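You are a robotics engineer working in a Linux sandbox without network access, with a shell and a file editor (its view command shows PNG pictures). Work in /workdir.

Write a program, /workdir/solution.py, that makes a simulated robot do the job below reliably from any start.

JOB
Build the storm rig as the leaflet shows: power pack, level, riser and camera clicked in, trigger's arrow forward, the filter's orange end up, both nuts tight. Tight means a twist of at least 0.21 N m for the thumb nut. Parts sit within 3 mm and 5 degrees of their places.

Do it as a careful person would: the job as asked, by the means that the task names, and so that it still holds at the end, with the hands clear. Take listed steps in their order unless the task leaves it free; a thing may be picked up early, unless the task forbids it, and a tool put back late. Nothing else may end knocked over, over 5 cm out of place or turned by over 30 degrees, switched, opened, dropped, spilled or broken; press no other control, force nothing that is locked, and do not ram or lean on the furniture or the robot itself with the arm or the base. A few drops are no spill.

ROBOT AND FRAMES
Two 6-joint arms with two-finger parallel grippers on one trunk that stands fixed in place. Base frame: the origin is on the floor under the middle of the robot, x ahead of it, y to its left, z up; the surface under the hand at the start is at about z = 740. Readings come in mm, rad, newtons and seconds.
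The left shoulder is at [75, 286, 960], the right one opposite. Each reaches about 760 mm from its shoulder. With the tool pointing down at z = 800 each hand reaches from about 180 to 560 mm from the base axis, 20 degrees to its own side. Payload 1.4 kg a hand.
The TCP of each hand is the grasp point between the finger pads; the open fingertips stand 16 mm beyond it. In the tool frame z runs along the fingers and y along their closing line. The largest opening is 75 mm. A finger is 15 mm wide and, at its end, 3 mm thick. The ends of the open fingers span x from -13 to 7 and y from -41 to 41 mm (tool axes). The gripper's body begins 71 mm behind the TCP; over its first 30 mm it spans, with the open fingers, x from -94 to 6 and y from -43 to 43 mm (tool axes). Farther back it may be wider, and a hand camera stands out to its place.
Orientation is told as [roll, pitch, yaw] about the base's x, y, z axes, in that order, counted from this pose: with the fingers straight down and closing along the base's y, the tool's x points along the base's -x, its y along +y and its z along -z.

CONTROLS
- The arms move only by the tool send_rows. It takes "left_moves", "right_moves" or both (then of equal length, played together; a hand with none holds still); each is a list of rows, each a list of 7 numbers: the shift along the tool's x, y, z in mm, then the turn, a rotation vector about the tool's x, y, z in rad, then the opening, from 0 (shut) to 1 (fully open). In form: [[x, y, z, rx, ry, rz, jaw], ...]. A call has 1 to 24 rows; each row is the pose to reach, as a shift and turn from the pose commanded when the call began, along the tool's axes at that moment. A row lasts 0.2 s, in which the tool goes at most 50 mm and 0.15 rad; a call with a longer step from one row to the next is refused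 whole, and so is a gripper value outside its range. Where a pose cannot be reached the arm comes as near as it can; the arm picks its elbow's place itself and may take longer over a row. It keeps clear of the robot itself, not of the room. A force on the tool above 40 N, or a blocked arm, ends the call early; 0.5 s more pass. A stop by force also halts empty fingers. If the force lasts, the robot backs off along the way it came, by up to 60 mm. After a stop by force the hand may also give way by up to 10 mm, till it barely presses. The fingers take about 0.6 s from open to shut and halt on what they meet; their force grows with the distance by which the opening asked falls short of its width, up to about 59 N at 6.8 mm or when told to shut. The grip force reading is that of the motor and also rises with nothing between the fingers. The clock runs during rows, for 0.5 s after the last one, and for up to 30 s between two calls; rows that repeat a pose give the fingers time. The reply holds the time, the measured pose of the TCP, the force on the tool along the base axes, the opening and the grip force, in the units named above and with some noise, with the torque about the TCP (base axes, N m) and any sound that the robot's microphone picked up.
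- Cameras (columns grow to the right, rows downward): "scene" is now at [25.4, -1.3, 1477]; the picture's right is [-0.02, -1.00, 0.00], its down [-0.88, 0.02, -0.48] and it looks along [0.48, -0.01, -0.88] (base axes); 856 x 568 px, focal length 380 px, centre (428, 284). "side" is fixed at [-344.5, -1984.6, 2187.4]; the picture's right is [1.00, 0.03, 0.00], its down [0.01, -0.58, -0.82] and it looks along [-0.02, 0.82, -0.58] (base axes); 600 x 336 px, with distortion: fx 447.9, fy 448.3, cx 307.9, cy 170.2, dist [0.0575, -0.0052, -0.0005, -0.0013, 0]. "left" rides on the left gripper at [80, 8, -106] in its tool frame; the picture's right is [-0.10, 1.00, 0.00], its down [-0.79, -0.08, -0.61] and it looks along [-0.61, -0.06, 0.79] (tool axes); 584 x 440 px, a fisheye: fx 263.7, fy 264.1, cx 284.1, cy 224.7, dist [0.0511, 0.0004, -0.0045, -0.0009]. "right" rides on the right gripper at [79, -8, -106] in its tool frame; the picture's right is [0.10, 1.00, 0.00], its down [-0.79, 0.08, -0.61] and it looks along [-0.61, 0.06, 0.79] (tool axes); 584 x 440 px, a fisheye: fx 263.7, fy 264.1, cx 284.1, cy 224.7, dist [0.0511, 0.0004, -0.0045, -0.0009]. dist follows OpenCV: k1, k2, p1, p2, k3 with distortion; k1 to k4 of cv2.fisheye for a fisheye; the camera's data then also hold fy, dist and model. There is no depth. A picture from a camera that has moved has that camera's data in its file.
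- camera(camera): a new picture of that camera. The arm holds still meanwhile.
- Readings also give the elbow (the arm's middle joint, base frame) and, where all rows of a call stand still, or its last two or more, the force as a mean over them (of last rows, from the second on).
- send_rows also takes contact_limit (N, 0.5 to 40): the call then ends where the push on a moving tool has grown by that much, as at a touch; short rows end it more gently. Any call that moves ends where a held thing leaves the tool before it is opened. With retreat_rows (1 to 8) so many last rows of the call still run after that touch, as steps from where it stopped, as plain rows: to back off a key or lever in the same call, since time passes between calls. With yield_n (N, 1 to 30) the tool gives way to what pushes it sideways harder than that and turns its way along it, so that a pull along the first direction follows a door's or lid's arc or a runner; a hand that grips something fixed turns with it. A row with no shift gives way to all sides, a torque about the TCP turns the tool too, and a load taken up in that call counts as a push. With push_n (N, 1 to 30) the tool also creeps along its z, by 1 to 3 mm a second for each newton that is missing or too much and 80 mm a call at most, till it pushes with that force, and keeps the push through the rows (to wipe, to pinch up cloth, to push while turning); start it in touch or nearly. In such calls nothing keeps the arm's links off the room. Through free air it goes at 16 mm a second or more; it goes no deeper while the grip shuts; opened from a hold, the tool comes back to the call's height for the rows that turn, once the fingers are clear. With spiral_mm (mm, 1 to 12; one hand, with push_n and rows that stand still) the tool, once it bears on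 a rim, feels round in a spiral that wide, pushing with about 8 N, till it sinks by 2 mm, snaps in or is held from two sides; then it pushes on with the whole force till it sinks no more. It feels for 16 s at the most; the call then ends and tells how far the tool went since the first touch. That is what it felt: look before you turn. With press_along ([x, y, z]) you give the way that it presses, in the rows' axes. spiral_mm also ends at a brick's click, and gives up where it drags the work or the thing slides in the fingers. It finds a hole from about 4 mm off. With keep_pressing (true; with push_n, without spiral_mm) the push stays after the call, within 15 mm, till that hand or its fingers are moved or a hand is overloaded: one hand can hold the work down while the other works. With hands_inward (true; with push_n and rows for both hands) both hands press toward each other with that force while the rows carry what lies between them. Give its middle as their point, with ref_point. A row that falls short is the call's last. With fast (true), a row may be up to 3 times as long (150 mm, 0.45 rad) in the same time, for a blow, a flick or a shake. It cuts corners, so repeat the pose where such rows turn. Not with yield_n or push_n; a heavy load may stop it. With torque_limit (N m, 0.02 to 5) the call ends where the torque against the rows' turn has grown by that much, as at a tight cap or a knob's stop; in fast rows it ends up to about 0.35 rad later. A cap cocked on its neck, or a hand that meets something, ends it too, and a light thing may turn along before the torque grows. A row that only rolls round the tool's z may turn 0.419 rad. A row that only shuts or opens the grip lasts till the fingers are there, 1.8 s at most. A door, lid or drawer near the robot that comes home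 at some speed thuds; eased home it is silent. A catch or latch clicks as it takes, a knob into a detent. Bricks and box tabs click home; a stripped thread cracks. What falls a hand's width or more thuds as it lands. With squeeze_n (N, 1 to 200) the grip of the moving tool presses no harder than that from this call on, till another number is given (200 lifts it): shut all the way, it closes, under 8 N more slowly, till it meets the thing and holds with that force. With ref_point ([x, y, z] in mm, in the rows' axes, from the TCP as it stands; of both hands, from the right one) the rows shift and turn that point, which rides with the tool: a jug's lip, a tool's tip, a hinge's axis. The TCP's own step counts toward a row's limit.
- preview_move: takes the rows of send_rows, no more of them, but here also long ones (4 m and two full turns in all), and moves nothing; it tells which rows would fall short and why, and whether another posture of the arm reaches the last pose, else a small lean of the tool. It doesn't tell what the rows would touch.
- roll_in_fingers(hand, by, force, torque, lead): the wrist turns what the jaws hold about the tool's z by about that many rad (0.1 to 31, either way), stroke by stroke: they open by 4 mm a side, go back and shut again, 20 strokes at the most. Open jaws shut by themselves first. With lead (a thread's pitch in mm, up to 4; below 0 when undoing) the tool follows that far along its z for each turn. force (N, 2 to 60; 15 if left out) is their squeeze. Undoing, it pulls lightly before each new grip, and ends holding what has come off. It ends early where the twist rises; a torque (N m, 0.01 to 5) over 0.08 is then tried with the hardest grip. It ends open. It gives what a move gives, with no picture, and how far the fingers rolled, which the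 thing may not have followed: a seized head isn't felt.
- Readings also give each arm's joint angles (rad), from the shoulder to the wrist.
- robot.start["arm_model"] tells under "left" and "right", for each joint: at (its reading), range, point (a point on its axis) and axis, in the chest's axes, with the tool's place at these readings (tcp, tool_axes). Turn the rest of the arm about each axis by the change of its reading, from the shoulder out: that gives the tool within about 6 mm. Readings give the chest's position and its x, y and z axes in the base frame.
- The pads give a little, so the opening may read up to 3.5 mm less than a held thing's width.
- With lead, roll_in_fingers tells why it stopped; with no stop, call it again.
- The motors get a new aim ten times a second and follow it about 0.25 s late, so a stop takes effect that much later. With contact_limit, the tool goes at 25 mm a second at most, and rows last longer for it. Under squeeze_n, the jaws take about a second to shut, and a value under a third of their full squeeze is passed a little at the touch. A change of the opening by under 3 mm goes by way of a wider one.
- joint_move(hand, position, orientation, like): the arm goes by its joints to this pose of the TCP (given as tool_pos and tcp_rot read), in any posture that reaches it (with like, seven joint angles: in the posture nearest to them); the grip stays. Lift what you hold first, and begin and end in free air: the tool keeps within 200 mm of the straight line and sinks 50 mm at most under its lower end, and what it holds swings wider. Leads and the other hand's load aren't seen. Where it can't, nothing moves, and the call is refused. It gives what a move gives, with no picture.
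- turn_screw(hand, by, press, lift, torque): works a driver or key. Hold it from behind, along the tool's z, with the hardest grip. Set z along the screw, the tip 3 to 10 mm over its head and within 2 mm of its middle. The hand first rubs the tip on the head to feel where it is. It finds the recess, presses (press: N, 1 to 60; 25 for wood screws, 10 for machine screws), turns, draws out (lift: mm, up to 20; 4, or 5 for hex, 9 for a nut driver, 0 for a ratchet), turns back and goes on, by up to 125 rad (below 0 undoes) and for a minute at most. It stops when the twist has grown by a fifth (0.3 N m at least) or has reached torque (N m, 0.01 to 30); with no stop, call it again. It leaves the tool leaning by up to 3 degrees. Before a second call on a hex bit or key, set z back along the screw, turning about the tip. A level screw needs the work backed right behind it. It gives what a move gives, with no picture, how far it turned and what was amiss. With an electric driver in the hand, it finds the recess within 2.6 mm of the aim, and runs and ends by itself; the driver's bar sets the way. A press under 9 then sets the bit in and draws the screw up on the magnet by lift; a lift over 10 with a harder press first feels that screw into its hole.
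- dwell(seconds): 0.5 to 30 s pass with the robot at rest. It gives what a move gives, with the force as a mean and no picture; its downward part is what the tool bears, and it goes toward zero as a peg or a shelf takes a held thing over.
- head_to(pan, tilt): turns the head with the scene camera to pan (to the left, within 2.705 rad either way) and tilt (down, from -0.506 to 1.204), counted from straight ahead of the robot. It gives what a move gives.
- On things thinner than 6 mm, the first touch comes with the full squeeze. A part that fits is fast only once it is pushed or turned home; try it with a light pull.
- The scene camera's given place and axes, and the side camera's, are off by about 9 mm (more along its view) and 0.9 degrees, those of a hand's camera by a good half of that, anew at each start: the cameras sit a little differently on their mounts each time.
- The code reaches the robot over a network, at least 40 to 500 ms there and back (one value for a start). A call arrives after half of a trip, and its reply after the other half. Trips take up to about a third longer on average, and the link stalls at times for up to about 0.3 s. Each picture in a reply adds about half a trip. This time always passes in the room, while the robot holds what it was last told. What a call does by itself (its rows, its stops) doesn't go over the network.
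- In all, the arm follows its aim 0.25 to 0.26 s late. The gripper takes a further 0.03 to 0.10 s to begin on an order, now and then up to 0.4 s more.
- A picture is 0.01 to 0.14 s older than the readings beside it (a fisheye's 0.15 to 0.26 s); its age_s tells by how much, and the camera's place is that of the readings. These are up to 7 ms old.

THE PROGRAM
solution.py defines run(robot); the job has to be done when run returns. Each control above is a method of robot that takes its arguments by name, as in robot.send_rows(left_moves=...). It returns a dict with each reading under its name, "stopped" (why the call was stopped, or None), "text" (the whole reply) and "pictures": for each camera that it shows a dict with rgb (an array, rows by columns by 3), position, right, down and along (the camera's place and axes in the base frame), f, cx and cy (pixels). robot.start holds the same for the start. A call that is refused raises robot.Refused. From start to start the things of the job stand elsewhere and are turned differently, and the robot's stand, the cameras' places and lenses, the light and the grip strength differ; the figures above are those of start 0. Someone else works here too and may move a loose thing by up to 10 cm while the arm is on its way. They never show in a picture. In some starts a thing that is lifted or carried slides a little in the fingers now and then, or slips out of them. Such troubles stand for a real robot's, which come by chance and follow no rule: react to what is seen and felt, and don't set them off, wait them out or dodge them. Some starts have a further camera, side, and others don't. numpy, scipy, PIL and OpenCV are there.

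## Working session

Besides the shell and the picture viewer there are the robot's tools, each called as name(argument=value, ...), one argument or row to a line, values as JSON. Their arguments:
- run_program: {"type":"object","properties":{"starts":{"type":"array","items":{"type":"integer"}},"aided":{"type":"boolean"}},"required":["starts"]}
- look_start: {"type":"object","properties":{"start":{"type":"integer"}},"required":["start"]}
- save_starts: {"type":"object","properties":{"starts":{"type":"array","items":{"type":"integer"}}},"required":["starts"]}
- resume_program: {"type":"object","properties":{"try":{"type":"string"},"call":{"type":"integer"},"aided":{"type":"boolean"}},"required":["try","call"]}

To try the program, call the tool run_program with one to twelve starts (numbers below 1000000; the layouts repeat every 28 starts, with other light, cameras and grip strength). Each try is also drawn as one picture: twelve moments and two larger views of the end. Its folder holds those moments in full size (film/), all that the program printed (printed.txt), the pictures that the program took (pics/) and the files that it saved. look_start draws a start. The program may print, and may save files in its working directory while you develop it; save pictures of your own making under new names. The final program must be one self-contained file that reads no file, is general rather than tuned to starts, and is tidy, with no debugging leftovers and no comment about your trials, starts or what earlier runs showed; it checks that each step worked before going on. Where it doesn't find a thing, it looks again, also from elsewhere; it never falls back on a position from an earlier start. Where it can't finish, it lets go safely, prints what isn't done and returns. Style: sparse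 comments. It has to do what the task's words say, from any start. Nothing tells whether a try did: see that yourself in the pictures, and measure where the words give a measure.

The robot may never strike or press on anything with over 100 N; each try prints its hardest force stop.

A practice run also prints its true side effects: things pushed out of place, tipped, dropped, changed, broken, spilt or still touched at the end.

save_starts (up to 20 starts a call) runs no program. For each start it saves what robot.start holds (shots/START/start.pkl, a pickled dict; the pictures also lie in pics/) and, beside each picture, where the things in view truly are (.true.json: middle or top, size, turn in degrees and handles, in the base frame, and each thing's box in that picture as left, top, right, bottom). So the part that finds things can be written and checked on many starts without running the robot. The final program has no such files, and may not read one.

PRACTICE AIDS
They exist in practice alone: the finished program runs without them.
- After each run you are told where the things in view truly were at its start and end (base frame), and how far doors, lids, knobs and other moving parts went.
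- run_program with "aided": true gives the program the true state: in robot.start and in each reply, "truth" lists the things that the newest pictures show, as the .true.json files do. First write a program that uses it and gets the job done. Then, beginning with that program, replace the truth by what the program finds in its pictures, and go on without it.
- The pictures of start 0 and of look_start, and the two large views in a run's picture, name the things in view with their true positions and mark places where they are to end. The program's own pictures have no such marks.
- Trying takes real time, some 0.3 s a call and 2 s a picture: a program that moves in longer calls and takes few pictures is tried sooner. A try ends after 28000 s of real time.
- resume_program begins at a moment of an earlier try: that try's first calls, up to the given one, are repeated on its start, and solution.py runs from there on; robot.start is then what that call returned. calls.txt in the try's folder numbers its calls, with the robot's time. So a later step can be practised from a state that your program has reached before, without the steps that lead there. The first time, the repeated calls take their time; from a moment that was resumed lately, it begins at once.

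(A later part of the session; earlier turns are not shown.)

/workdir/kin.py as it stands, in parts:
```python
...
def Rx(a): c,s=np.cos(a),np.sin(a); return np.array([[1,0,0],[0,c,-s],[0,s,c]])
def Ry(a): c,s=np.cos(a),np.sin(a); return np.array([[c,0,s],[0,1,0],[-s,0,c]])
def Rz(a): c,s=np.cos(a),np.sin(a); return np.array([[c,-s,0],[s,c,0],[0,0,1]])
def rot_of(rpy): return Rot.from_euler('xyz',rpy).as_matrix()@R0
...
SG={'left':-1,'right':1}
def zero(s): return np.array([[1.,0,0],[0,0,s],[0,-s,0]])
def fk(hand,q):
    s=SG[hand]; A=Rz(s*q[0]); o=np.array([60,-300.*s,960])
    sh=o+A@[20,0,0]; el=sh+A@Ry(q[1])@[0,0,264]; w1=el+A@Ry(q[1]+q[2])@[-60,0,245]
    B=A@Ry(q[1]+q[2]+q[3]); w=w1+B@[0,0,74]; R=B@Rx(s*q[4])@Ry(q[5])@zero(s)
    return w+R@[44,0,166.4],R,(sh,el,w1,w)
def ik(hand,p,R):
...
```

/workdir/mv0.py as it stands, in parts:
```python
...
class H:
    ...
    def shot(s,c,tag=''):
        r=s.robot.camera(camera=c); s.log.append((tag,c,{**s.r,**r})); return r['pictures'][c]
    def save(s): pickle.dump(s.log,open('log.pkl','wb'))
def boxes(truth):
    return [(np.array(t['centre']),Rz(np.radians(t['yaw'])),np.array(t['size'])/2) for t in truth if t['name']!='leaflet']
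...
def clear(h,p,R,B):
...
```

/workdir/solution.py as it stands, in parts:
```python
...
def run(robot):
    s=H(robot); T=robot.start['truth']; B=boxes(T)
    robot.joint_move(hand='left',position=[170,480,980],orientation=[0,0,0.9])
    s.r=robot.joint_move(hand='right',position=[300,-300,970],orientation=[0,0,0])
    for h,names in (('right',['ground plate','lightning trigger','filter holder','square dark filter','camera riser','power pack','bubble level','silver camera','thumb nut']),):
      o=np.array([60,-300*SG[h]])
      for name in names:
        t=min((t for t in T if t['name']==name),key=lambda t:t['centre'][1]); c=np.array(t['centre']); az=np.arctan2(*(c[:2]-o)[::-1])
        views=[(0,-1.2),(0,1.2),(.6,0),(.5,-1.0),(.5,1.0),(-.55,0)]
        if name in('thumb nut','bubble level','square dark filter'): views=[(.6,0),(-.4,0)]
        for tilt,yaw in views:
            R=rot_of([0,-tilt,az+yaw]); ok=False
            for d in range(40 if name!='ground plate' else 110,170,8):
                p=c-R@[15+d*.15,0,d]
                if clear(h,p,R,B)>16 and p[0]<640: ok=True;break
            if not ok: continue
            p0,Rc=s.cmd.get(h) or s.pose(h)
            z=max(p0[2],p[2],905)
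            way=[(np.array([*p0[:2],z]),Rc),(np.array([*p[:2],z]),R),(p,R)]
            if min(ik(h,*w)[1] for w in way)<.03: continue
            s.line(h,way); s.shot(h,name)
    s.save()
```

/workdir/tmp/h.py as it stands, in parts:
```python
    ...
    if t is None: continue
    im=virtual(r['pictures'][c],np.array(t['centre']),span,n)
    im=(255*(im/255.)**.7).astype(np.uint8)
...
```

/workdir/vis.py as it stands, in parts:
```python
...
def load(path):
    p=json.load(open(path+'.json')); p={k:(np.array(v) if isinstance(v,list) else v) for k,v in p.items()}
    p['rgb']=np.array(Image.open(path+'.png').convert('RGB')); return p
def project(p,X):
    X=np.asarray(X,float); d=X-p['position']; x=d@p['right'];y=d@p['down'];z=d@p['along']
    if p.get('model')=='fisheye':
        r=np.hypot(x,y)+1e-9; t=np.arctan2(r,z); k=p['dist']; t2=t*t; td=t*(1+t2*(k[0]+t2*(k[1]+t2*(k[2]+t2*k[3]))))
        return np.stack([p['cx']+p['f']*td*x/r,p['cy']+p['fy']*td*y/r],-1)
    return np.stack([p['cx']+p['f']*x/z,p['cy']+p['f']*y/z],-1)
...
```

View /workdir/tmp/m1.png

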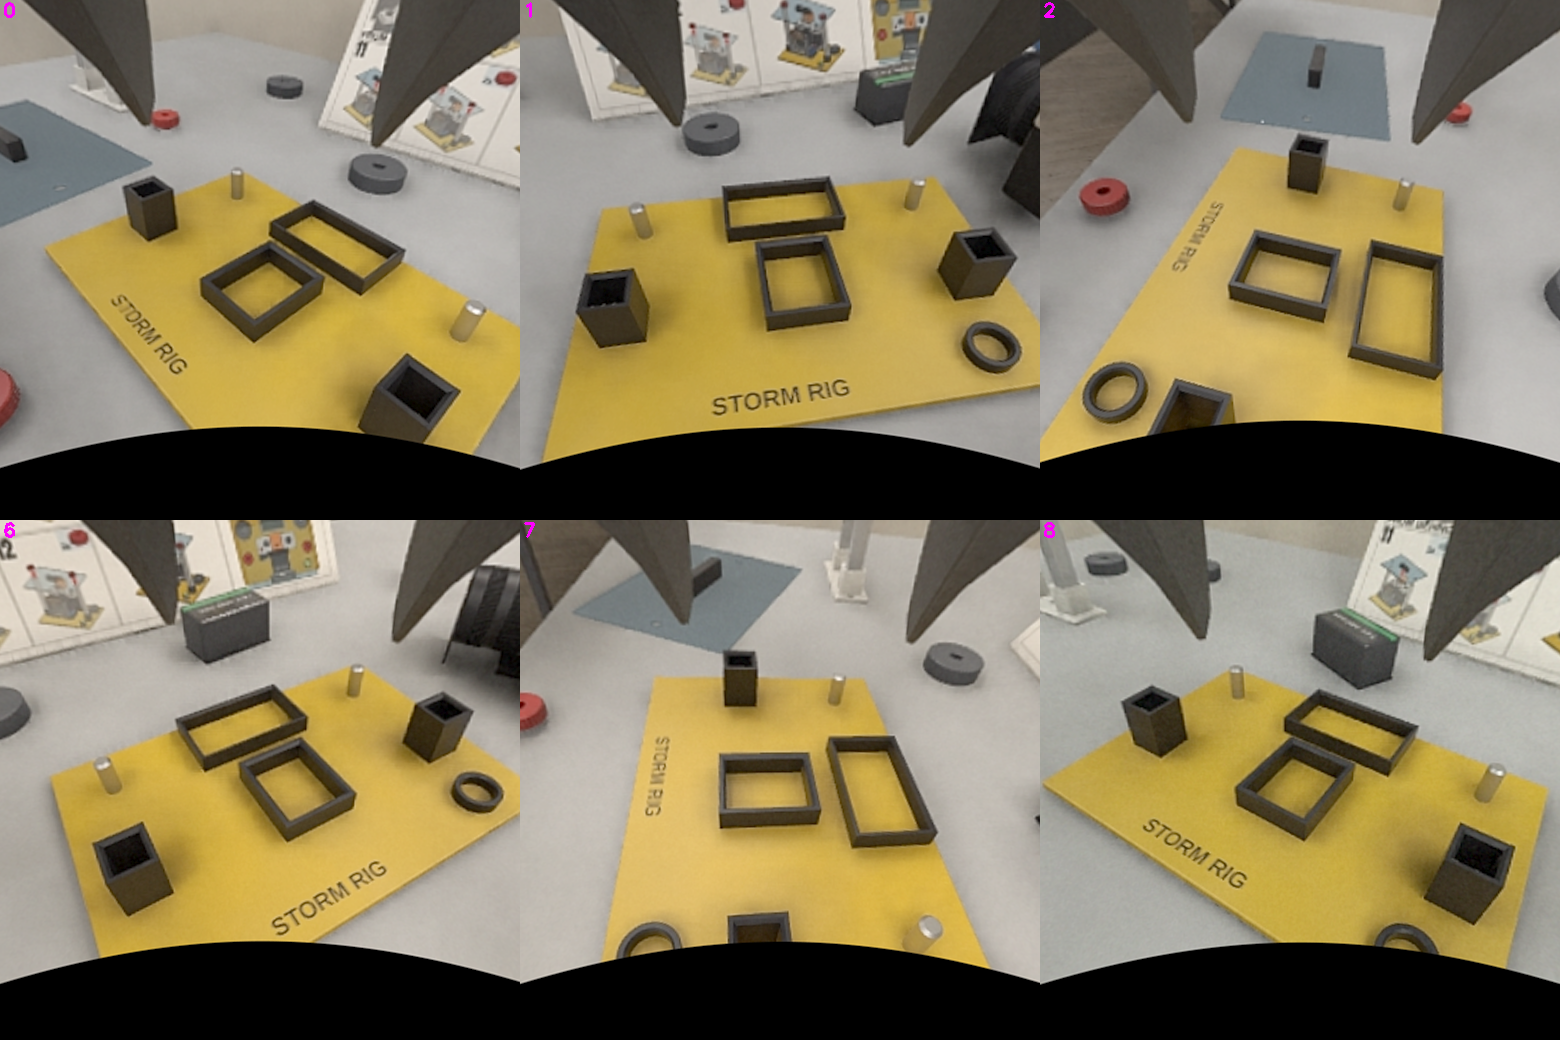

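View /workdir/tmp/m2.png

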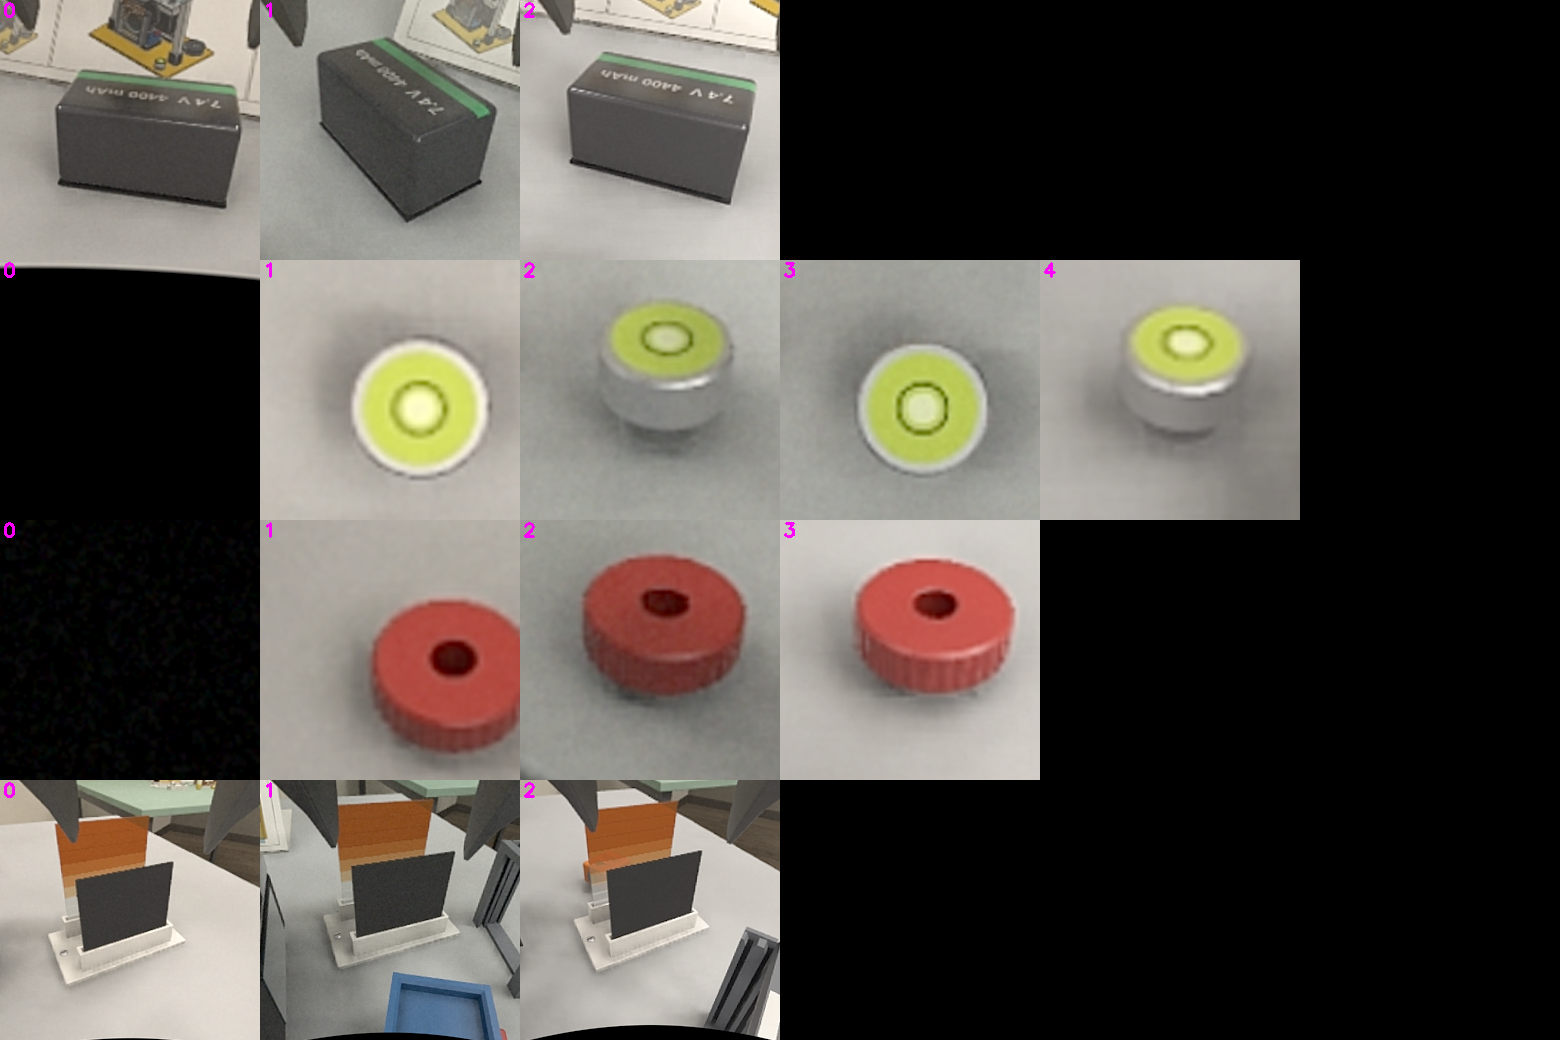

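```bash
cd /workdir && mkdir -p src && cat > src/a_geo.py <<'E'
"""Builds the storm rig with two arms, guided by the head camera and the hand cameras.

Lengths are in mm, angles in rad, poses are 4x4 matrices.
"""
import itertools

import cv2
import numpy as np
from scipy.spatial.transform import Rotation

TABLE = 740.0
EX, EY, EZ = np.eye(3)


# ---------------------------------------------------------------- geometry

def unit(v):
    return v / (np.linalg.norm(v, axis=-1, keepdims=True) + 1e-12)


def turn(rotvec):
    return cv2.Rodrigues(np.asarray(rotvec, float))[0]


def rx(a):
    return turn(EX * a)


def ry(a):
    return turn(EY * a)


def rz(a):
    return turn(EZ * a)


def pose(p=(0, 0, 0), R=None):
    T = np.eye(4)
    T[:3, 3] = p
    if R is not None:
        T[:3, :3] = R
    return T


def inv(T):
    return pose(-T[:3, :3].T @ T[:3, 3], T[:3, :3].T)


def apply(T, X):
    return np.asarray(X, float) @ T[:3, :3].T + T[:3, 3]


def twist(v):
    return pose(v[:3], turn(v[3:6]))


def untwist(T):
    return np.r_[T[:3, 3], Rotation.from_matrix(T[:3, :3]).as_rotvec()]


def adjoint(T):
    R = T[:3, :3]
    return np.block([[R, np.cross(T[:3, 3], R.T).T], [np.zeros((3, 3)), R]])


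def shifted(T, d):
    return pose(T[:3, 3] + d, T[:3, :3])


def yaw_of(T):
    return np.arctan2(T[1, 0] - T[0, 1], T[0, 0] + T[1, 1])


def lean_of(T):
    return np.arccos(np.clip(T[2, 2], -1, 1))


def wrap(a, period=2 * np.pi):
    return (a + period / 2) % period - period / 2


def standing(x, y, yaw, z=TABLE):
    return pose((x, y, z), rz(yaw))


def gap(A, B):
    v = untwist(inv(A) @ B)
    return np.linalg.norm(v[:3]), np.linalg.norm(v[3:])


def between(A, B, s):
    return A @ twist(untwist(inv(A) @ B) * s)


E
cat > src/b_shape.py <<'E'
# ---------------------------------------------------------------- shapes

FACES = ((0, 3, 2, 1), (4, 5, 6, 7), (0, 1, 5, 4), (1, 2, 6, 5), (2, 3, 7, 6), (3, 0, 4, 7))


def prism(colour, low, high, fillet=0.0):
    return dict(colour=colour, corners=np.array([*low, *high], float), fillet=fillet)


def box(colour, x, y, z, fillet=0.0, top=None):
    """A span is (from, to), or one number for a width about zero. `top` tapers the box."""
    def ring(x, y, z):
        (x0, x1), (y0, y1) = [s if isinstance(s, tuple) else (-s / 2, s / 2) for s in (x, y)]
        return [(x0, y0, z), (x1, y0, z), (x1, y1, z), (x0, y1, z)]
    return prism(colour, ring(x, y, z[0]), ring(*(top or (x, y)), z[1]), fillet)


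def rod(colour, diameter, at, span, axis=2, fillet=0.0, bore=0.0):
    centre = np.insert(np.array(at, float), axis, 0)
    return dict(colour=colour, radius=diameter / 2, centre=centre, span=span, axis=axis, fillet=fillet, bore=bore / 2)


def frame(colour, at, inside, outside, z):
    (x, y), (a, b), (c, d) = at, np.divide(inside, 2), np.divide(outside, 2)
    return [box(colour, (x - c, x - a), (y - d, y + d), z), box(colour, (x + a, x + c), (y - d, y + d), z),
            box(colour, (x - a, x + a), (y - d, y - b), z), box(colour, (x - a, x + a), (y + b, y + d), z)]


def prism_planes(corners):
    quads = corners[np.array(FACES)]
    normals = unit(np.cross(quads[:, 2] - quads[:, 0], quads[:, 3] - quads[:, 1]))
    return normals, (normals * quads.mean(1)).sum(1)


def prism_edges(solid, step):
    corners, r = solid['corners'], solid['fillet']
    normals, _ = prism_planes(corners)
    for f, g in itertools.combinations(range(6), 2):
        shared = sorted(set(FACES[f]) & set(FACES[g]))
        if len(shared) < 2:
            continue
        a, b = corners[shared]
        length = np.linalg.norm(b - a)
        if length > 2 * r + 2.5:
            s = np.arange(r + 1, length - r - 1, step)
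            s += (length - r - 1 - s[-1]) / 2
            along, n1, n2 = (b - a) / length, normals[f], normals[g]
            P = a + s[:, None] * along - r * (n1 + n2) / (1 + n1 @ n2)
            yield P, along, n1, n2, r


def rod_edges(solid, step):
    k, r, (lo, hi) = solid['axis'], solid['fillet'], solid['span']
    axis, u, v = np.roll(np.eye(3), -k, 0)
    for radius, out, r in ((solid['radius'], 1, r), (solid['bore'], -1, 0)):
        if radius:
            a = np.linspace(0, 2 * np.pi, max(12, int(6.3 * radius / step)), endpoint=False)[:, None]
            radial = np.cos(a) * u + np.sin(a) * v
            for end, s in ((lo, -1), (hi, 1)):
                P = solid['centre'] + (radius - r) * radial + (end - s * r) * axis
                yield P, np.cross(axis, radial), out * radial, s * axis, r
    s = np.arange(lo + 1 + r, hi - 1 - r, step)
    for side in (axis, -axis):
        yield solid['centre'] + s[:, None] * axis, side, np.zeros(3), np.zeros(3), solid['radius']


class Shape:
    """A union of coloured prisms and rods, with sample points along its edges."""

    def __init__(self, solids, step=2.0):
        prisms = [s for s in solids if 'corners' in s]
        self.rods = [s for s in solids if 'radius' in s]
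        self.solids = prisms + self.rods
        planes = [prism_planes(s['corners']) for s in prisms]
        self.normals = np.array([p[0] for p in planes]).reshape(-1, 6, 3)
        self.offsets = np.array([p[1] for p in planes]).reshape(-1, 6)
        self.colours = np.array([s['colour'] for s in self.solids], float)
        rows, bounds = [], []
        for i, s in enumerate(self.solids):
            for P, *rest in (prism_edges if 'corners' in s else rod_edges)(s, step):
                rows.append(np.hstack([P] + [np.broadcast_to(c, P.shape) for c in rest[:3]]
                                      + [np.tile([rest[3], i], (len(P), 1))]))
            if 'corners' in s:
                bounds.append((s['corners'].min(0), s['corners'].max(0)))
            else:
                lo, hi = s['centre'] - s['radius'], s['centre'] + s['radius']
                lo[s['axis']], hi[s['axis']] = s['span']
                bounds.append((lo, hi))
        self.edges = np.vstack(rows)
        self.bounds = np.array(bounds)
        self.lo, self.hi = self.bounds[:, 0].min(0), self.bounds[:, 1].max(0)
        self.middle, self.reach = (self.lo + self.hi) / 2, np.linalg.norm(self.hi - self.lo) / 2

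    def cast(self, eye, dirs, shrink=0.0):
        """Distance, solid and surface normal where each ray from `eye` first hits."""
        best, which, normal = np.full(len(dirs), np.inf), np.zeros(len(dirs), int), np.zeros((len(dirs), 3))
        near = np.linalg.norm(np.cross(self.middle - eye, dirs), axis=1) < self.reach
        if not near.any():
            return best, which, normal
        D = dirs[near]
        rows = np.arange(len(D))
        hits, normals = [], []
        if len(self.normals):
            rate = np.einsum('nk,spk->nsp', D, self.normals)
            t = (self.offsets - shrink - self.normals @ eye) / np.where(np.abs(rate) < 1e-9, 1e-9, rate)
            enter = np.where(rate <= -1e-9, t, -np.inf)
            first, last = enter.max(2), np.where(rate > -1e-9, t, np.inf).min(2)
            first = np.where((first < last) & (first > 0), first, np.inf)
            s = first.argmin(1)
            hits.append((first[rows, s], s))
            normals.append(self.normals[s, enter[rows, s].argmax(1)])
        for i, s in enumerate(self.rods, len(self.normals)):
            t, n = self.cast_rod(s, eye, D, shrink)
            hits.append((t, np.full(len(D), i)))
            normals.append(n)
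        hits = np.array(hits)
        k = hits[:, 0].argmin(0)
        best[near], which[near], normal[near] = hits[k, 0, rows], hits[k, 1, rows], np.array(normals)[k, rows]
        return best, which, normal

    @staticmethod
    def cast_rod(s, eye, D, shrink):
        k = s['axis']
        flat = 1 - np.eye(3)[k]
        o, d = (eye - s['centre']) * flat, D * flat
        a, b = (d * d).sum(1) + 1e-12, d @ o

        def wall(radius):
            disc = b * b - a * (o @ o - radius ** 2)
            root = np.sqrt(np.maximum(disc, 0))
            return (-b - root) / a, (-b + root) / a
        rate = np.where(np.abs(D[:, k]) < 1e-9, 1e-9, D[:, k])
        caps = (np.array([s['span'][0] + shrink, s['span'][1] - shrink])[:, None] - eye[k]) / rate
        t0, t1 = wall(s['radius'] - shrink)
        first, last = np.maximum(t0, caps.min(0)), np.minimum(t1, caps.max(0))
        side = np.where(t0 > caps.min(0), 1.0, 0.0)
        if s['bore']:
            h0, h1 = wall(s['bore'] + shrink)
            inside = (first > h0) & (first < h1)
            first, side = np.where(inside, h1, first), np.where(inside, -1.0, side)
        normal = np.where(side[:, None] != 0, side[:, None] * unit(o + first[:, None] * d),
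                          -np.sign(rate)[:, None] * np.eye(3)[k])
        return np.where((first < last) & (first > 0), first, np.inf), normal

    def outline(self, eye):
        """Edge points that face `eye`: place, tangent, and whether each lies on a contour."""
        E = self.edges
        P, T, n1, n2, r = E[:, :3], E[:, 3:6], E[:, 6:9], E[:, 9:12], E[:, 12]
        view = unit(eye - P)
        f1, f2 = (n1 * view).sum(1), (n2 * view).sum(1)
        across = unit(np.cross(T, view))
        across *= np.where(((n1 + n2) * across).sum(1) < 0, -1, 1)[:, None]
        contour = f1 * f2 <= 0
        keep = contour | ((f1 > 0) & (r < 1.2))
        P = P + r[:, None] * np.where(contour[:, None], across, unit(n1 + n2))
        return P, T, contour, keep


E
cat > src/d_view.py <<'E'
# ---------------------------------------------------------------- pictures

class View:
    """One picture, with its colours scaled so that the table is a neutral 1."""

    def __init__(self, picture, T=None):
        self.f = np.array([picture['f'], picture.get('fy', picture['f'])])
        self.c = np.array([picture['cx'], picture['cy']])
        self.fisheye = np.array(picture['dist']) if picture.get('model') == 'fisheye' else None
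        axes = np.array([picture[k] for k in ('right', 'down', 'along')]).T
        self.told = pose(picture['position'], Rotation.from_matrix(axes).as_matrix())
        self.T = self.told if T is None else T
        self.raw = np.asarray(picture['rgb'], np.float32)
        self.size = np.array(self.raw.shape[1::-1])
        self.blocked = np.zeros(self.raw.shape[:2], np.uint8)
        self.white = np.full(3, 150.0)
        self.rgb = self.raw / 150

    def balance(self, spots):
        """Takes the table's colour from pixels that mostly show it."""
        c = self.sample(spots, self.raw) + 1
        if len(c) > 30:
            logs = np.log(c)
            feature = np.c_[logs.mean(1) * 0.3, logs[:, 0] - logs[:, 1], logs[:, 2] - logs[:, 1]]
            crowd = (np.linalg.norm(feature[:, None] - feature, axis=2) < 0.05).sum(1) * c.min(1) ** 2
            like = np.linalg.norm(feature - feature[crowd.argmax()], axis=1) < 0.06
            self.white = np.median(c[like], 0)
        self.rgb = (self.raw / self.white).astype(np.float32)

    def project(self, X):
        if self.fisheye is None:
            return self.c + self.f * X[..., :2] / np.maximum(X[..., 2:], 1)
        r = np.hypot(X[..., 0], X[..., 1]) + 1e-9
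        t = np.minimum(np.arctan2(r, X[..., 2]), 1.5)
        return self.c + self.f * X[..., :2] * (t * np.polyval([*self.fisheye[::-1], 1], t * t) / r)[..., None]

    def rays(self, uv):
        m = (np.asarray(uv, float) - self.c) / self.f
        if self.fisheye is None:
            return unit(np.concatenate([m, np.ones_like(m[..., :1])], -1))
        r = t = np.linalg.norm(m, axis=-1, keepdims=True) + 1e-9
        for _ in range(5):
            t = r / np.polyval([*self.fisheye[::-1], 1], t * t)
        return np.concatenate([m / r * np.sin(t), np.cos(t)], -1)

    def pixel(self, X):
        return self.project(apply(inv(self.T), X))

    def ground(self, uv, z=TABLE):
        d = self.rays(uv) @ self.T[:3, :3].T
        return self.T[:3, 3] + d * ((z - self.T[2, 3]) / np.minimum(d[..., 2:], -1e-3))

    def sample(self, uv, image=None):
        image = self.rgb if image is None else image
        flat = np.asarray(uv, np.float32).reshape(-1, 2)
        if not len(flat):
            return np.zeros(np.shape(uv)[:-1] + image.shape[2:])
        grid = np.resize(flat, (-(-len(flat) // 512), 512, 2))
        out = cv2.remap(image, grid, None, cv2.INTER_LINEAR, borderMode=cv2.BORDER_REPLICATE)
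        return out.reshape(-1, *image.shape[2:])[:len(flat)].reshape(np.shape(uv)[:-1] + image.shape[2:])

    def shows(self, uv, margin=3):
        inside = ((uv > margin) & (uv < self.size - 1 - margin)).all(-1)
        if self.fisheye is not None:
            inside &= np.linalg.norm(uv - self.c, axis=-1) < 296 - margin
        return inside & (self.sample(uv, self.blocked) == 0)


def first_hits(scene, dirs, shrink=0.0):
    """Casts rays from the camera into a list of (shape, pose in the camera's frame)."""
    best, owner = np.full(len(dirs), np.inf), np.full(len(dirs), -1)
    colour, normal = np.ones((len(dirs), 3)), np.zeros((len(dirs), 3))
    for i, (shape, M) in enumerate(scene):
        t, which, n = shape.cast(inv(M)[:3, 3], dirs @ M[:3, :3], shrink)
        m = t < best
        best[m], owner[m], colour[m], normal[m] = t[m], i, shape.colours[which[m]], n[m] @ M[:3, :3].T
    return best, owner, colour, normal


def visible_edges(view, shape, M, others=(), most=500):
    """The edge points of `shape` that the picture should show, with the colours to either side."""
    P, T, contour, keep = shape.outline(inv(M)[:3, 3])
    X = apply(M, P)
    uv = view.project(X)
    along = view.project(X + T @ M[:3, :3].T) - uv
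    index = np.flatnonzero(keep & view.shows(uv) & (X[:, 2] > 5) & (np.linalg.norm(along, axis=1) > 0.12))
    scene = [(shape, M), *others]
    index = index[first_hits(scene, unit(X[index]), 0.3)[0] > np.linalg.norm(X[index], axis=1) - 0.5]
    index = index[np.unique(np.linspace(0, len(index) - 1, min(most, len(index))).astype(int))]
    uv, normal = uv[index], unit(along[index]) @ [[0, 1], [-1, 0]]
    (t0, o0, c0, n0), (t1, o1, c1, n1) = (first_hits(scene, view.rays(uv + s * normal)) for s in (-1.2, 1.2))
    change = c1 - c0
    strong = np.linalg.norm(change, axis=1) > 0.2
    crease = ((n0 * n1).sum(1) < 0.8) & (o0 == o1) | (o0 != o1)
    with np.errstate(invalid='ignore'):
        crease |= np.abs(t0 - t1) > 8
    real = (strong | crease) & ((o0 == 0) | (o1 == 0))
    edges = dict(index=index, P=P[index], uv=uv, normal=normal, change=change, strong=strong,
                 rim=(o0 == 0) != (o1 == 0), inner=np.where((o0 == 0)[:, None], c0, c1),
                 inward=np.where(o0 == 0, -1.0, 1.0))
    return {k: v[real] for k, v in edges.items()}


def edge_response(edges, step):
    """How well the colour steps (..., edge, 3) match the edges' expected ones, from 0 to 1."""
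    size = np.linalg.norm(edges['change'], axis=1)
    signed = (step * unit(edges['change'])).sum(-1) / (0.1 + 0.3 * size)
    plain = np.linalg.norm(step, axis=-1) / 0.25
    return np.where(edges['strong'], np.maximum(signed, 0), plain)


def edge_offsets(view, edges, reach):
    """Distance along each normal to the best matching step in the picture, and its quality."""
    s = np.arange(-reach - 1.5, reach + 1.6, 0.5)
    line = edges['uv'] + s[:, None, None] * edges['normal']
    side = edges['normal'] @ [[0, 1], [-1, 0]]
    profile = sum(view.sample(line + k * side) for k in (-1, 0, 1)) / 3
    response = edge_response(edges, profile[4:] - profile[:-4])
    a, b, c = response[:-2], response[1:-1], response[2:]
    s = s[3:-3]
    merit = np.where((b >= a) & (b > c), np.minimum(b, 1.2) + 0.1 * b, 0) * np.exp(-(s[:, None] / reach) ** 2)
    k, n = merit.argmax(0), np.arange(len(side))
    a, b, c = a[k, n], b[k, n], c[k, n]
    offset = s[k] + 0.25 * (a - c) / np.minimum(a - 2 * b + c, -1e-6)
    return offset, np.where(merit[k, n] > 0, np.clip((b - 0.2) / 0.6, 0, 1), 0)


def edge_jacobian(view, edges, M):
    X = apply(M, edges['P'])
    uv = view.project(X)
    grad = np.stack([((view.project(X + 0.1 * e) - uv) * edges['normal']).sum(1) for e in np.eye(3)], 1) * 10
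    grad = grad @ M[:3, :3]
    return np.hstack([grad, np.cross(edges['P'], grad)]), ((uv - edges['uv']) * edges['normal']).sum(1)


def refine(view, shape, M, spread, others=(), reaches=(6, 4, 2.5, 2), prior=None):
    """Fits the shape's pose in the camera's frame to the picture's edges.

    `spread` is the covariance of `prior` (default M) in the shape's own axes.
    Returns the pose, the share of the edges that were found, and what the edges tell (6x6).
    """
    prior = M if prior is None else prior
    stiff = np.linalg.inv(spread)
    share, info = 0.0, np.zeros((6, 6))
    for reach in reaches:
        edges = visible_edges(view, shape, M, others)
        if len(edges['uv']) < 10:
            return M, 0.0, np.zeros((6, 6))
        offset, quality = edge_offsets(view, edges, reach)
        trust = np.where(edges['strong'], 1.0, 0.25)
        scale = min(1.0, 60 / trust.sum()) / 0.4 ** 2
        for width in np.linspace(reach, max(0.3 * reach, 0.6), 4):
            J, moved = edge_jacobian(view, edges, M)
            miss = offset - moved
            w = quality * trust * scale / (1 + (miss / width) ** 2) ** 2
            info = J.T @ (J * w[:, None])
            M = M @ twist(np.linalg.solve(info + stiff, J.T @ (w * miss) + stiff @ untwist(inv(M) @ prior)))
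        share = (trust * (quality > 0.3) * (np.abs(miss) < 1.2)).sum() / trust.sum()
    return M, share, info


E
cat > dev.py <<'E'
import sys,glob,pickle,json
from PIL import Image
def src(*names):
    return ''.join(open(f).read() for f in sorted(glob.glob('/workdir/src/*.py')) if not names or f.split('/')[-1][0] in names)
exec(compile(src(),'src','exec'))
np.set_printoptions(precision=2,suppress=True,linewidth=200)
def logs(pat):
    out=[]
    for f in sorted(glob.glob(f'/workdir/runs/{pat}/log.pkl')):
        for tag,c,r in pickle.load(open(f,'rb')): out.append((f.split('/')[-2],tag,c,r))
    return out
def sheet(ims,cols,name='/workdir/tmp/m.png'):
    ims=list(ims)
    while len(ims)%cols: ims.append(np.zeros_like(ims[0]))
    Image.fromarray(np.vstack([np.hstack(ims[i:i+cols]) for i in range(0,len(ims),cols)])).save(name)
def zoom(view,c,span,n=500,draw=(),gamma=.7,label=None):
    """virtual camera on point c (camera frame); draw = list of uv arrays"""
    a=unit(c); D=np.linalg.norm(c); u=unit(-EX+a[0]*a) if view.fisheye is not None else unit(EX-a[0]*a); v=np.cross(a,u); s=(np.arange(n)-n/2)*span/n
    uv=view.project(c+s[None,:,None]*u+s[:,None,None]*v).astype(np.float32)
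    im=cv2.remap(view.raw,uv,None,cv2.INTER_CUBIC); im=(255*np.clip(im/255,0,1)**gamma).astype(np.uint8)
    for k,pts in enumerate(draw):
        if not len(pts): continue
        d=view.rays(pts); d=d*(D/(d@a))[:,None]; xy=np.c_[d@u,d@v]*n/span+n/2
        for x,y in xy:
            if 0<=x<n and 0<=y<n: cv2.circle(im,(int(x*16),int(y*16)),14,[(255,0,255),(0,255,255),(0,255,0),(255,0,0)][k%4],-1,cv2.LINE_AA,4)
    if label is not None: cv2.putText(im,str(label),(3,16),0,.55,(255,0,0),2)
    return im
def true_pose(t):
    return standing(*t['centre'][:2],np.radians(t['yaw']),t['centre'][2]-t['size'][2]/2 if t['foot_top_z'][0]!=740 else 740)
def devview(p):
    v=View(p); g=np.stack(np.meshgrid(np.arange(60,v.size[0]-60,20),np.arange(10,200 if v.fisheye is not None else 400,12)),-1).reshape(-1,2); v.balance(g); return v
E
cat > tmp/i.py <<'E'
exec(open('dev.py').read())
L=[l for l in logs('007*') if l[1]=='ground plate']
ims=[]
for i in (1,7):
    run,tag,c,r=L[i]; v=devview(r['pictures'][c]); t=[t for t in r['truth'] if t['name']==tag][0]
    M=inv(v.T)@true_pose(t)
    sh=Shape([box((1.1,.85,.2),250,170,(0,5))])
    M,s,_=refine(v,sh,M,np.diag([10,10,10,.1,.1,.1])**2,reaches=(20,14,8,5,3,2)); print(s)
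    g=np.stack(np.meshgrid(np.arange(-130,130,1/3),np.arange(90,-90,-1/3),[5.]),-1)[:,:,0]
    im=cv2.remap(v.raw,v.project(apply(M,g)).astype(np.float32),None,cv2.INTER_CUBIC).clip(0,255).astype(np.uint8)
    for x in range(-120,130,20): cv2.line(im,((x+130)*3,0),((x+130)*3,540),(0,0,255),1); cv2.putText(im,str(x),((x+130)*3,12),0,.4,(255,0,0))
    for y in range(-80,90,20): cv2.line(im,(0,(90-y)*3),(780,(90-y)*3),(0,0,255),1); cv2.putText(im,str(y),(0,(90-y)*3),0,.4,(255,0,0))
    ims.append(im); print(inv(M)[:3,3],v.white,[v.sample(v.project(apply(M,p))) for p in ([50,0,5],[0,-70,5])])
sheet(ims,2)
E
python3 tmp/i.py
```

```text
0.8234113712374582
[ -31.85 -150.11  183.88] [139. 136. 132.] [array([1.23, 0.99, 0.33], dtype=float32), array([0.69, 0.54, 0.2 ], dtype=float32)]
0.81
[147.16 -30.13 183.08] [168. 161. 151.] [array([1.19, 0.96, 0.36], dtype=float32), array([1.07, 0.9 , 0.49], dtype=float32)]
```

View /workdir/tmp/m.png

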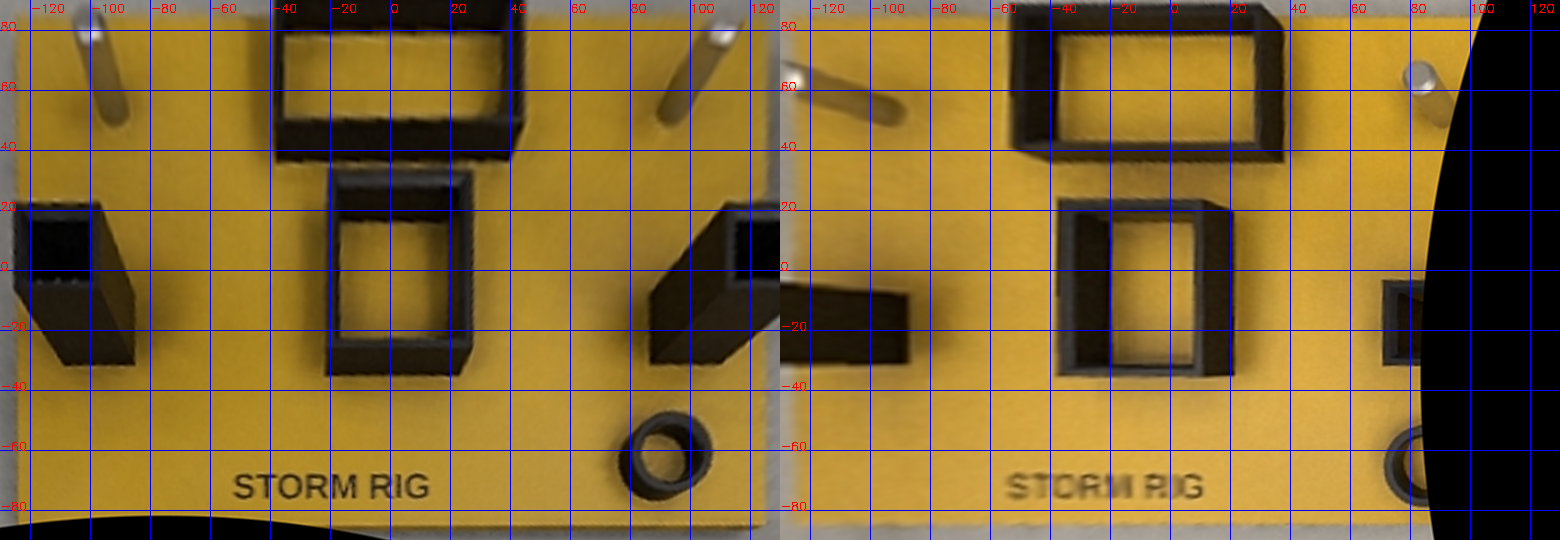

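```bash
cd /workdir && cat >> dev.py <<'E'
_mask={}
def open_mask(h):
    if h not in _mask:
        a=np.array([pickle.load(open(f'/workdir/shots/{s}/start.pkl','rb'))['pictures'][h]['rgb'].max(2)<85 for s in range(28)]).mean(0)
        m=(a>.55).astype(np.uint8); m[:190]=0
        _mask[h]=cv2.dilate(m,np.ones((21,21),np.uint8))
    return _mask[h]
def search2(view,shape,M,span=30,yaws=(0,)):
    best=(-1,M)
    for y in yaws:
        M1=M@pose(R=rz(y)); e=visible_edges(view,shape,M1,most=150)
        if len(e['uv'])<10: continue
        g=np.stack(np.meshgrid(*[np.arange(-span,span+1,1.5)]*2),-1).reshape(-1,1,2)
        st=view.sample(e['uv']+g+1.8*e['normal'])-view.sample(e['uv']+g-1.8*e['normal'])
        w=np.where(e['strong'],1,.25)
        sc=(np.minimum(edge_response(e,st),1)*w).sum(1)/w.sum(); k=sc.argmax()
        if sc[k]>best[0]:
            c=apply(M1,shape.middle); a=unit(c); b=view.rays(view.project(c)+g[k,0])
            best=(sc[k],pose(R=turn(np.cross(a,b)))@M1)
    return best[1]
def bundle(fn,par,obs,fixed=(),iters=6,sig=3.,spread=np.diag([8,8,8,.06,.06,.06])**2,reach0=4):
    """obs: list of [view,M]; refines par in place"""
    keys=[k for k in par if k not in fixed]; p0=dict(par); pri=[o[1] for o in obs]
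    for k in keys: par[k]+=.0137
    for it in range(iters):
        sh=Shape(fn(**par)); alt=[Shape(fn(**{**par,k:par[k]+1e-4})) for k in keys]
        H=np.eye(len(keys))/sig**2; g=np.array([p0[k]-par[k] for k in keys])/sig**2; shares=[]
        reach=reach0 if it<iters/2 else 2
        for o,pr in zip(obs,pri):
            v=o[0]; o[1],s,_=refine(v,sh,o[1],spread,reaches=(reach,2.5),prior=pr); M=o[1]; shares.append(s)
            e=visible_edges(v,sh,M,most=900)
            if len(e['uv'])<10 or s<.3: continue
            off,q=edge_offsets(v,e,reach); J,_=edge_jacobian(v,e,M); eye=inv(M)[:3,3]
            K=np.stack([((v.project(apply(M,a.outline(eye)[0][e['index']]))-e['uv'])*e['normal']).sum(1)/1e-4 if len(a.edges)==len(sh.edges) else 0*off for a in alt],1)
            K[np.abs(K)>50]=0
            w=q*np.where(e['strong'],1,.4)/(1+(off/(reach*.5))**2)**2/1.0
            A=J.T@(J*w[:,None])+np.linalg.inv(spread); B=J.T@(K*w[:,None]); Ai=np.linalg.inv(A)
            H+=K.T@(K*w[:,None])-B.T@Ai@B; g+=K.T@(w*off)-B.T@Ai@(J.T@(w*off))
        d=np.linalg.solve(H,g)
        for k,x in zip(keys,d): par[k]+=float(np.clip(x*1.3,-1.5,1.5))
    sd=np.sqrt(np.diag(np.linalg.inv(H)))
    print(', '.join(f'{k}={par[k]:.1f}'+(f'?{s:.1f}' if s>.3 else '') for k,s in zip(keys,sd))); print('shares',np.array(shares))
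    return Shape(fn(**par))
def observations(pat,name,sh,tag=None,span=30,yaws=(0,),pick=min):
    obs=[]
    for run,tg,c,r in logs(pat):
        if tg!=(tag or name): continue
        v=devview(r['pictures'][c]); v.blocked=open_mask(c)
        ts=[t for t in r['truth'] if t['name']==name]
        if not ts: continue
        ts=[t for t in ts if v.shows(v.pixel(np.array(t['centre'])),15)]
        if not ts: continue
        t=min(ts,key=lambda t:np.linalg.norm(np.array(t['centre'])-v.T[:3,3]))
        M=search2(v,sh,inv(v.T)@true_pose(t),span,yaws)
        M,s,_=refine(v,sh,M,np.diag([8,8,8,.06,.06,.06])**2,reaches=(8,6,4,3))
        obs.append([v,M,(run,c,r,t)])
    return obs
def show(obs,sh,span,n,cols,idx=None,name='/workdir/tmp/m.png',at=None):
    ims=[]
    for i in idx or range(len(obs)):
        v,M=obs[i][:2]; e=visible_edges(v,sh,M,most=1500)
        ims.append(zoom(v,apply(M,sh.middle if at is None else at),span,n,[e['uv'][e['strong']],e['uv'][~e['strong']]],label=i))
    sheet(ims,cols,name)
YELLOW,BLACK,STEEL=(1.15,.9,.25),(.2,.2,.2),(.95,.95,.95)
E
cat > tmp/plate.py <<'E'
exec(open('dev.py').read())
def fn(t,sx,sy,so,sh,px,py,pd,ph,ky,ka,kb,kc,kd,kh,ry_,ra,rb,rc,rd,rh,lx,ly,li,lo,lh):
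    S=[box(YELLOW,250,170,(0,t))]
    for s in (-1,1):
        S+=frame(BLACK,(s*sx,sy),(17,17),(so,so),(t,sh))+[rod(STEEL,pd,(s*px,py),(t,ph),fillet=1.3)]
    return S+frame(BLACK,(0,ky),(ka,kb),(kc,kd),(t,kh))+frame(BLACK,(0,ry_),(ra,rb),(rc,rd),(t,rh))+[rod(BLACK,lo,(lx,ly),(t,lh),bore=li)]
par=dict(t=5,sx=98,sy=-20,so=24,sh=41,px=92,py=52,pd=9,ph=30,ky=59,ka=72,kb=40,kc=77,kd=45,kh=18,ry_=-7.5,ra=37,rb=49,rc=43,rd=55,rh=20,lx=90,ly=-64,li=19,lo=26,lh=11)
import time;t0=time.time()
obs=observations('007*','ground plate',Shape(fn(**par)));print(time.time()-t0,len(obs))
sh=bundle(fn,par,obs)
show(obs,sh,280,700,2,[1,7])
E
python3 tmp/plate.py
```

```text
2.0499560832977295 16
t=4.8, sx=97.2, sy=-20.0, so=23.6, sh=36.7, px=92.1, py=51.5, pd=6.8, ph=30.3?0.4, ky=58.0, ka=73.1, kb=41.0, kc=77.4, kd=44.6, kh=17.6, ry_=-7.9, ra=37.4, rb=47.3, rc=44.9, rd=54.7, rh=18.5, lx=88.2, ly=-64.0, li=18.7, lo=26.0, lh=11.9
shares [0.9  0.92 0.91 0.88 0.9  0.91 0.92 0.92 0.91 0.9  0.9  0.88 0.9  0.91 0.86 0.89]
```

View /workdir/tmp/m.png

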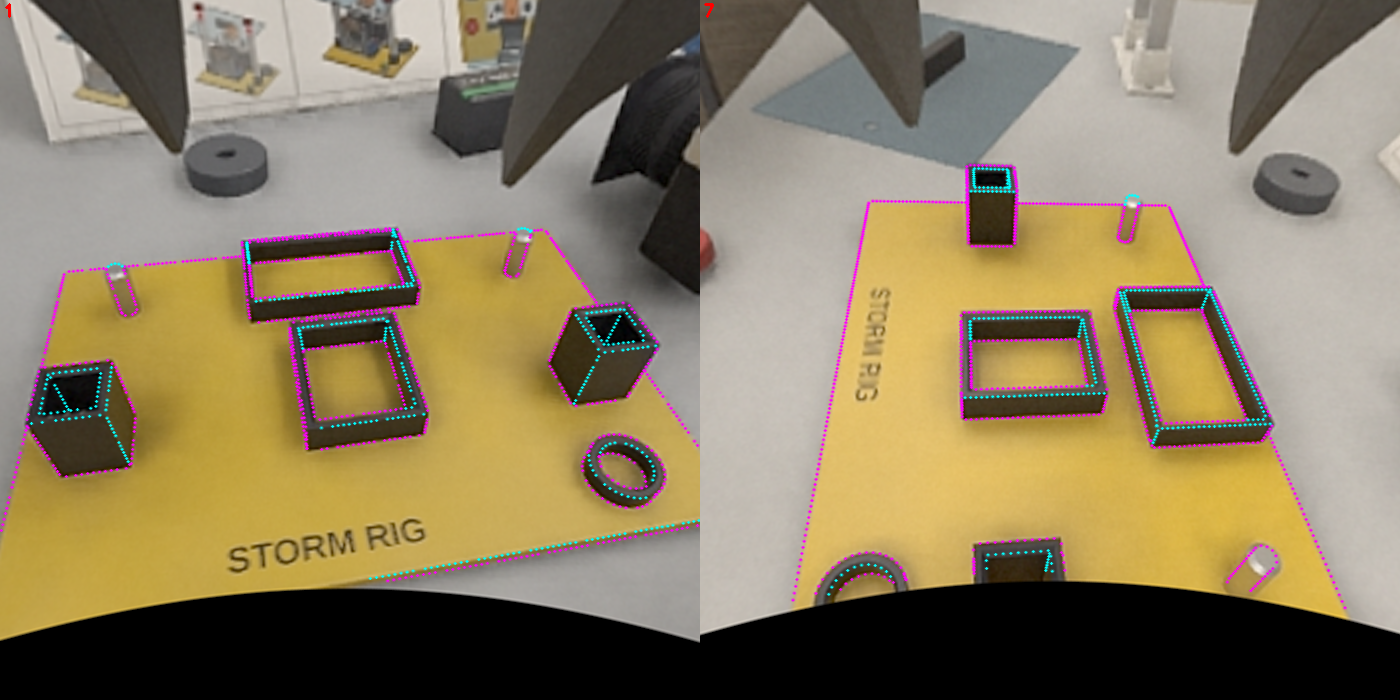

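```bash
cd /workdir && cat >> mv0.py <<'E'
def jpath(h,q0,q1):
    for n in range(2,200):
        P=[fk(h,q0+(q1-q0)*k/n)[:2] for k in range(n+1)]
        if all(np.linalg.norm(a[0]-b[0])<46 and Rot.from_matrix(a[1].T@b[1]).magnitude()<.14 for a,b in zip(P,P[1:])): return P[1:]
def selfok(h,p,R):
    c=p+R@[80,0,-106]
    return np.hypot(c[0]-60,c[1]+300*SG[h])>150 and np.hypot(p[0]-60,p[1]+300*SG[h])>190
def go(s,h,p,R,B,rng,m=14):
    q0=ik(h,*(s.cmd.get(h) or s.pose(h)))[0]; q1=ik(h,p,R)[0]
    for k in range(30):
        qs=[q0,q1] if k==0 else [q0,(q0+q1)/2+rng.normal(size=6)*.15+[0,-.3,-.1,0,0,0],q1]
        P=[x for a,b in zip(qs,qs[1:]) for x in jpath(h,a,b)]
        if all(clear(h,*x,B)>m and selfok(h,*x) for x in P): s.rows(h,P); return True
E
cat kin.py mv0.py > solution.py && cat >> solution.py <<'E'
def run(robot):
    s=H(robot); T=robot.start['truth']; B=boxes(T); rng=np.random.default_rng(int(T[0]['centre'][0]))
    B.append((np.array([900,-100,900]),np.eye(3),np.array([900-T[0]['centre'][0]-230,330,200])))
    park={'left':([170,480,980],[0,0,0.9]),'right':([170,-480,980],[0,0,-0.9])}
    def parkit(h): s.r=robot.joint_move(hand=h,position=park[h][0],orientation=park[h][1]); s.cmd[h]=None
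    parkit('left');parkit('right'); s.shot('scene','scene')
    for h in ('right','left'):
        o=np.array([60,-300*SG[h]])
        todo=[('ground plate',0)]*16
        if h=='left': todo+=[('rain roof',0)]*4+[('round weight',0),('round weight',1)]*2+[('roof post',k) for k in (0,1,2,3,0,1)]
        else: todo+=[('tall graduated filter',0)]*4
        for name,k in todo:
            ts=[t for t in T if t['name']==name]; t=ts[k%len(ts)]; c=np.array(t['centre']); az=np.arctan2(*(c[:2]-o)[::-1])
            if name=='roof post': c[2]=930 if k<2 else 770
            for n in range(150):
                R=rot_of([0,0,az])@Ry(rng.uniform(-.1,1.0))@Rx(rng.uniform(-.3,.3))@Rz(rng.uniform(-1.5,1.5)*(n<75)+rng.normal()*.2)
                d=rng.uniform(60,220) if name in('ground plate','rain roof') else rng.uniform(35,60+n)
                p=c-R@[rng.uniform(-10,10),rng.uniform(-30,30),d]
                if clear(h,p,R,B)>22 and selfok(h,p,R) and go(s,h,p,R,B,rng): s.shot(h,name); break
        p,R=np.array([300,-300*SG[h],970.]),rot_of([0,0,0])
        go(s,h,p,R,B,rng)
        if h=='left': go(s,h,np.array([330,150,960.]),R,B,rng)
        for j in (1,.7,.4,.2,0):
            s.jaw[h]=j; s.rows(h,[s.cmd[h]]*4); s.shot(h,'jaw')
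        s.jaw[h]=1; s.rows(h,[s.cmd[h]]*2)
        parkit(h)
    for yaw,j in ((0,1),(-1.1,1),(-1.1,0),(.9,1)):
        s.jaw['right']=j
        go(s,'right',np.array([330,-110,930.]),rot_of([0,0,yaw]),B,rng); s.rows('right',[s.cmd['right']]*3)
        go(s,'left',np.array([330,60,1010.]),rot_of([0,-1.35,-1.45]),B,rng)
        s.shot('left','gripper'); s.shot('scene','gripper')
    s.save()
E
```

```text
(no output)
```

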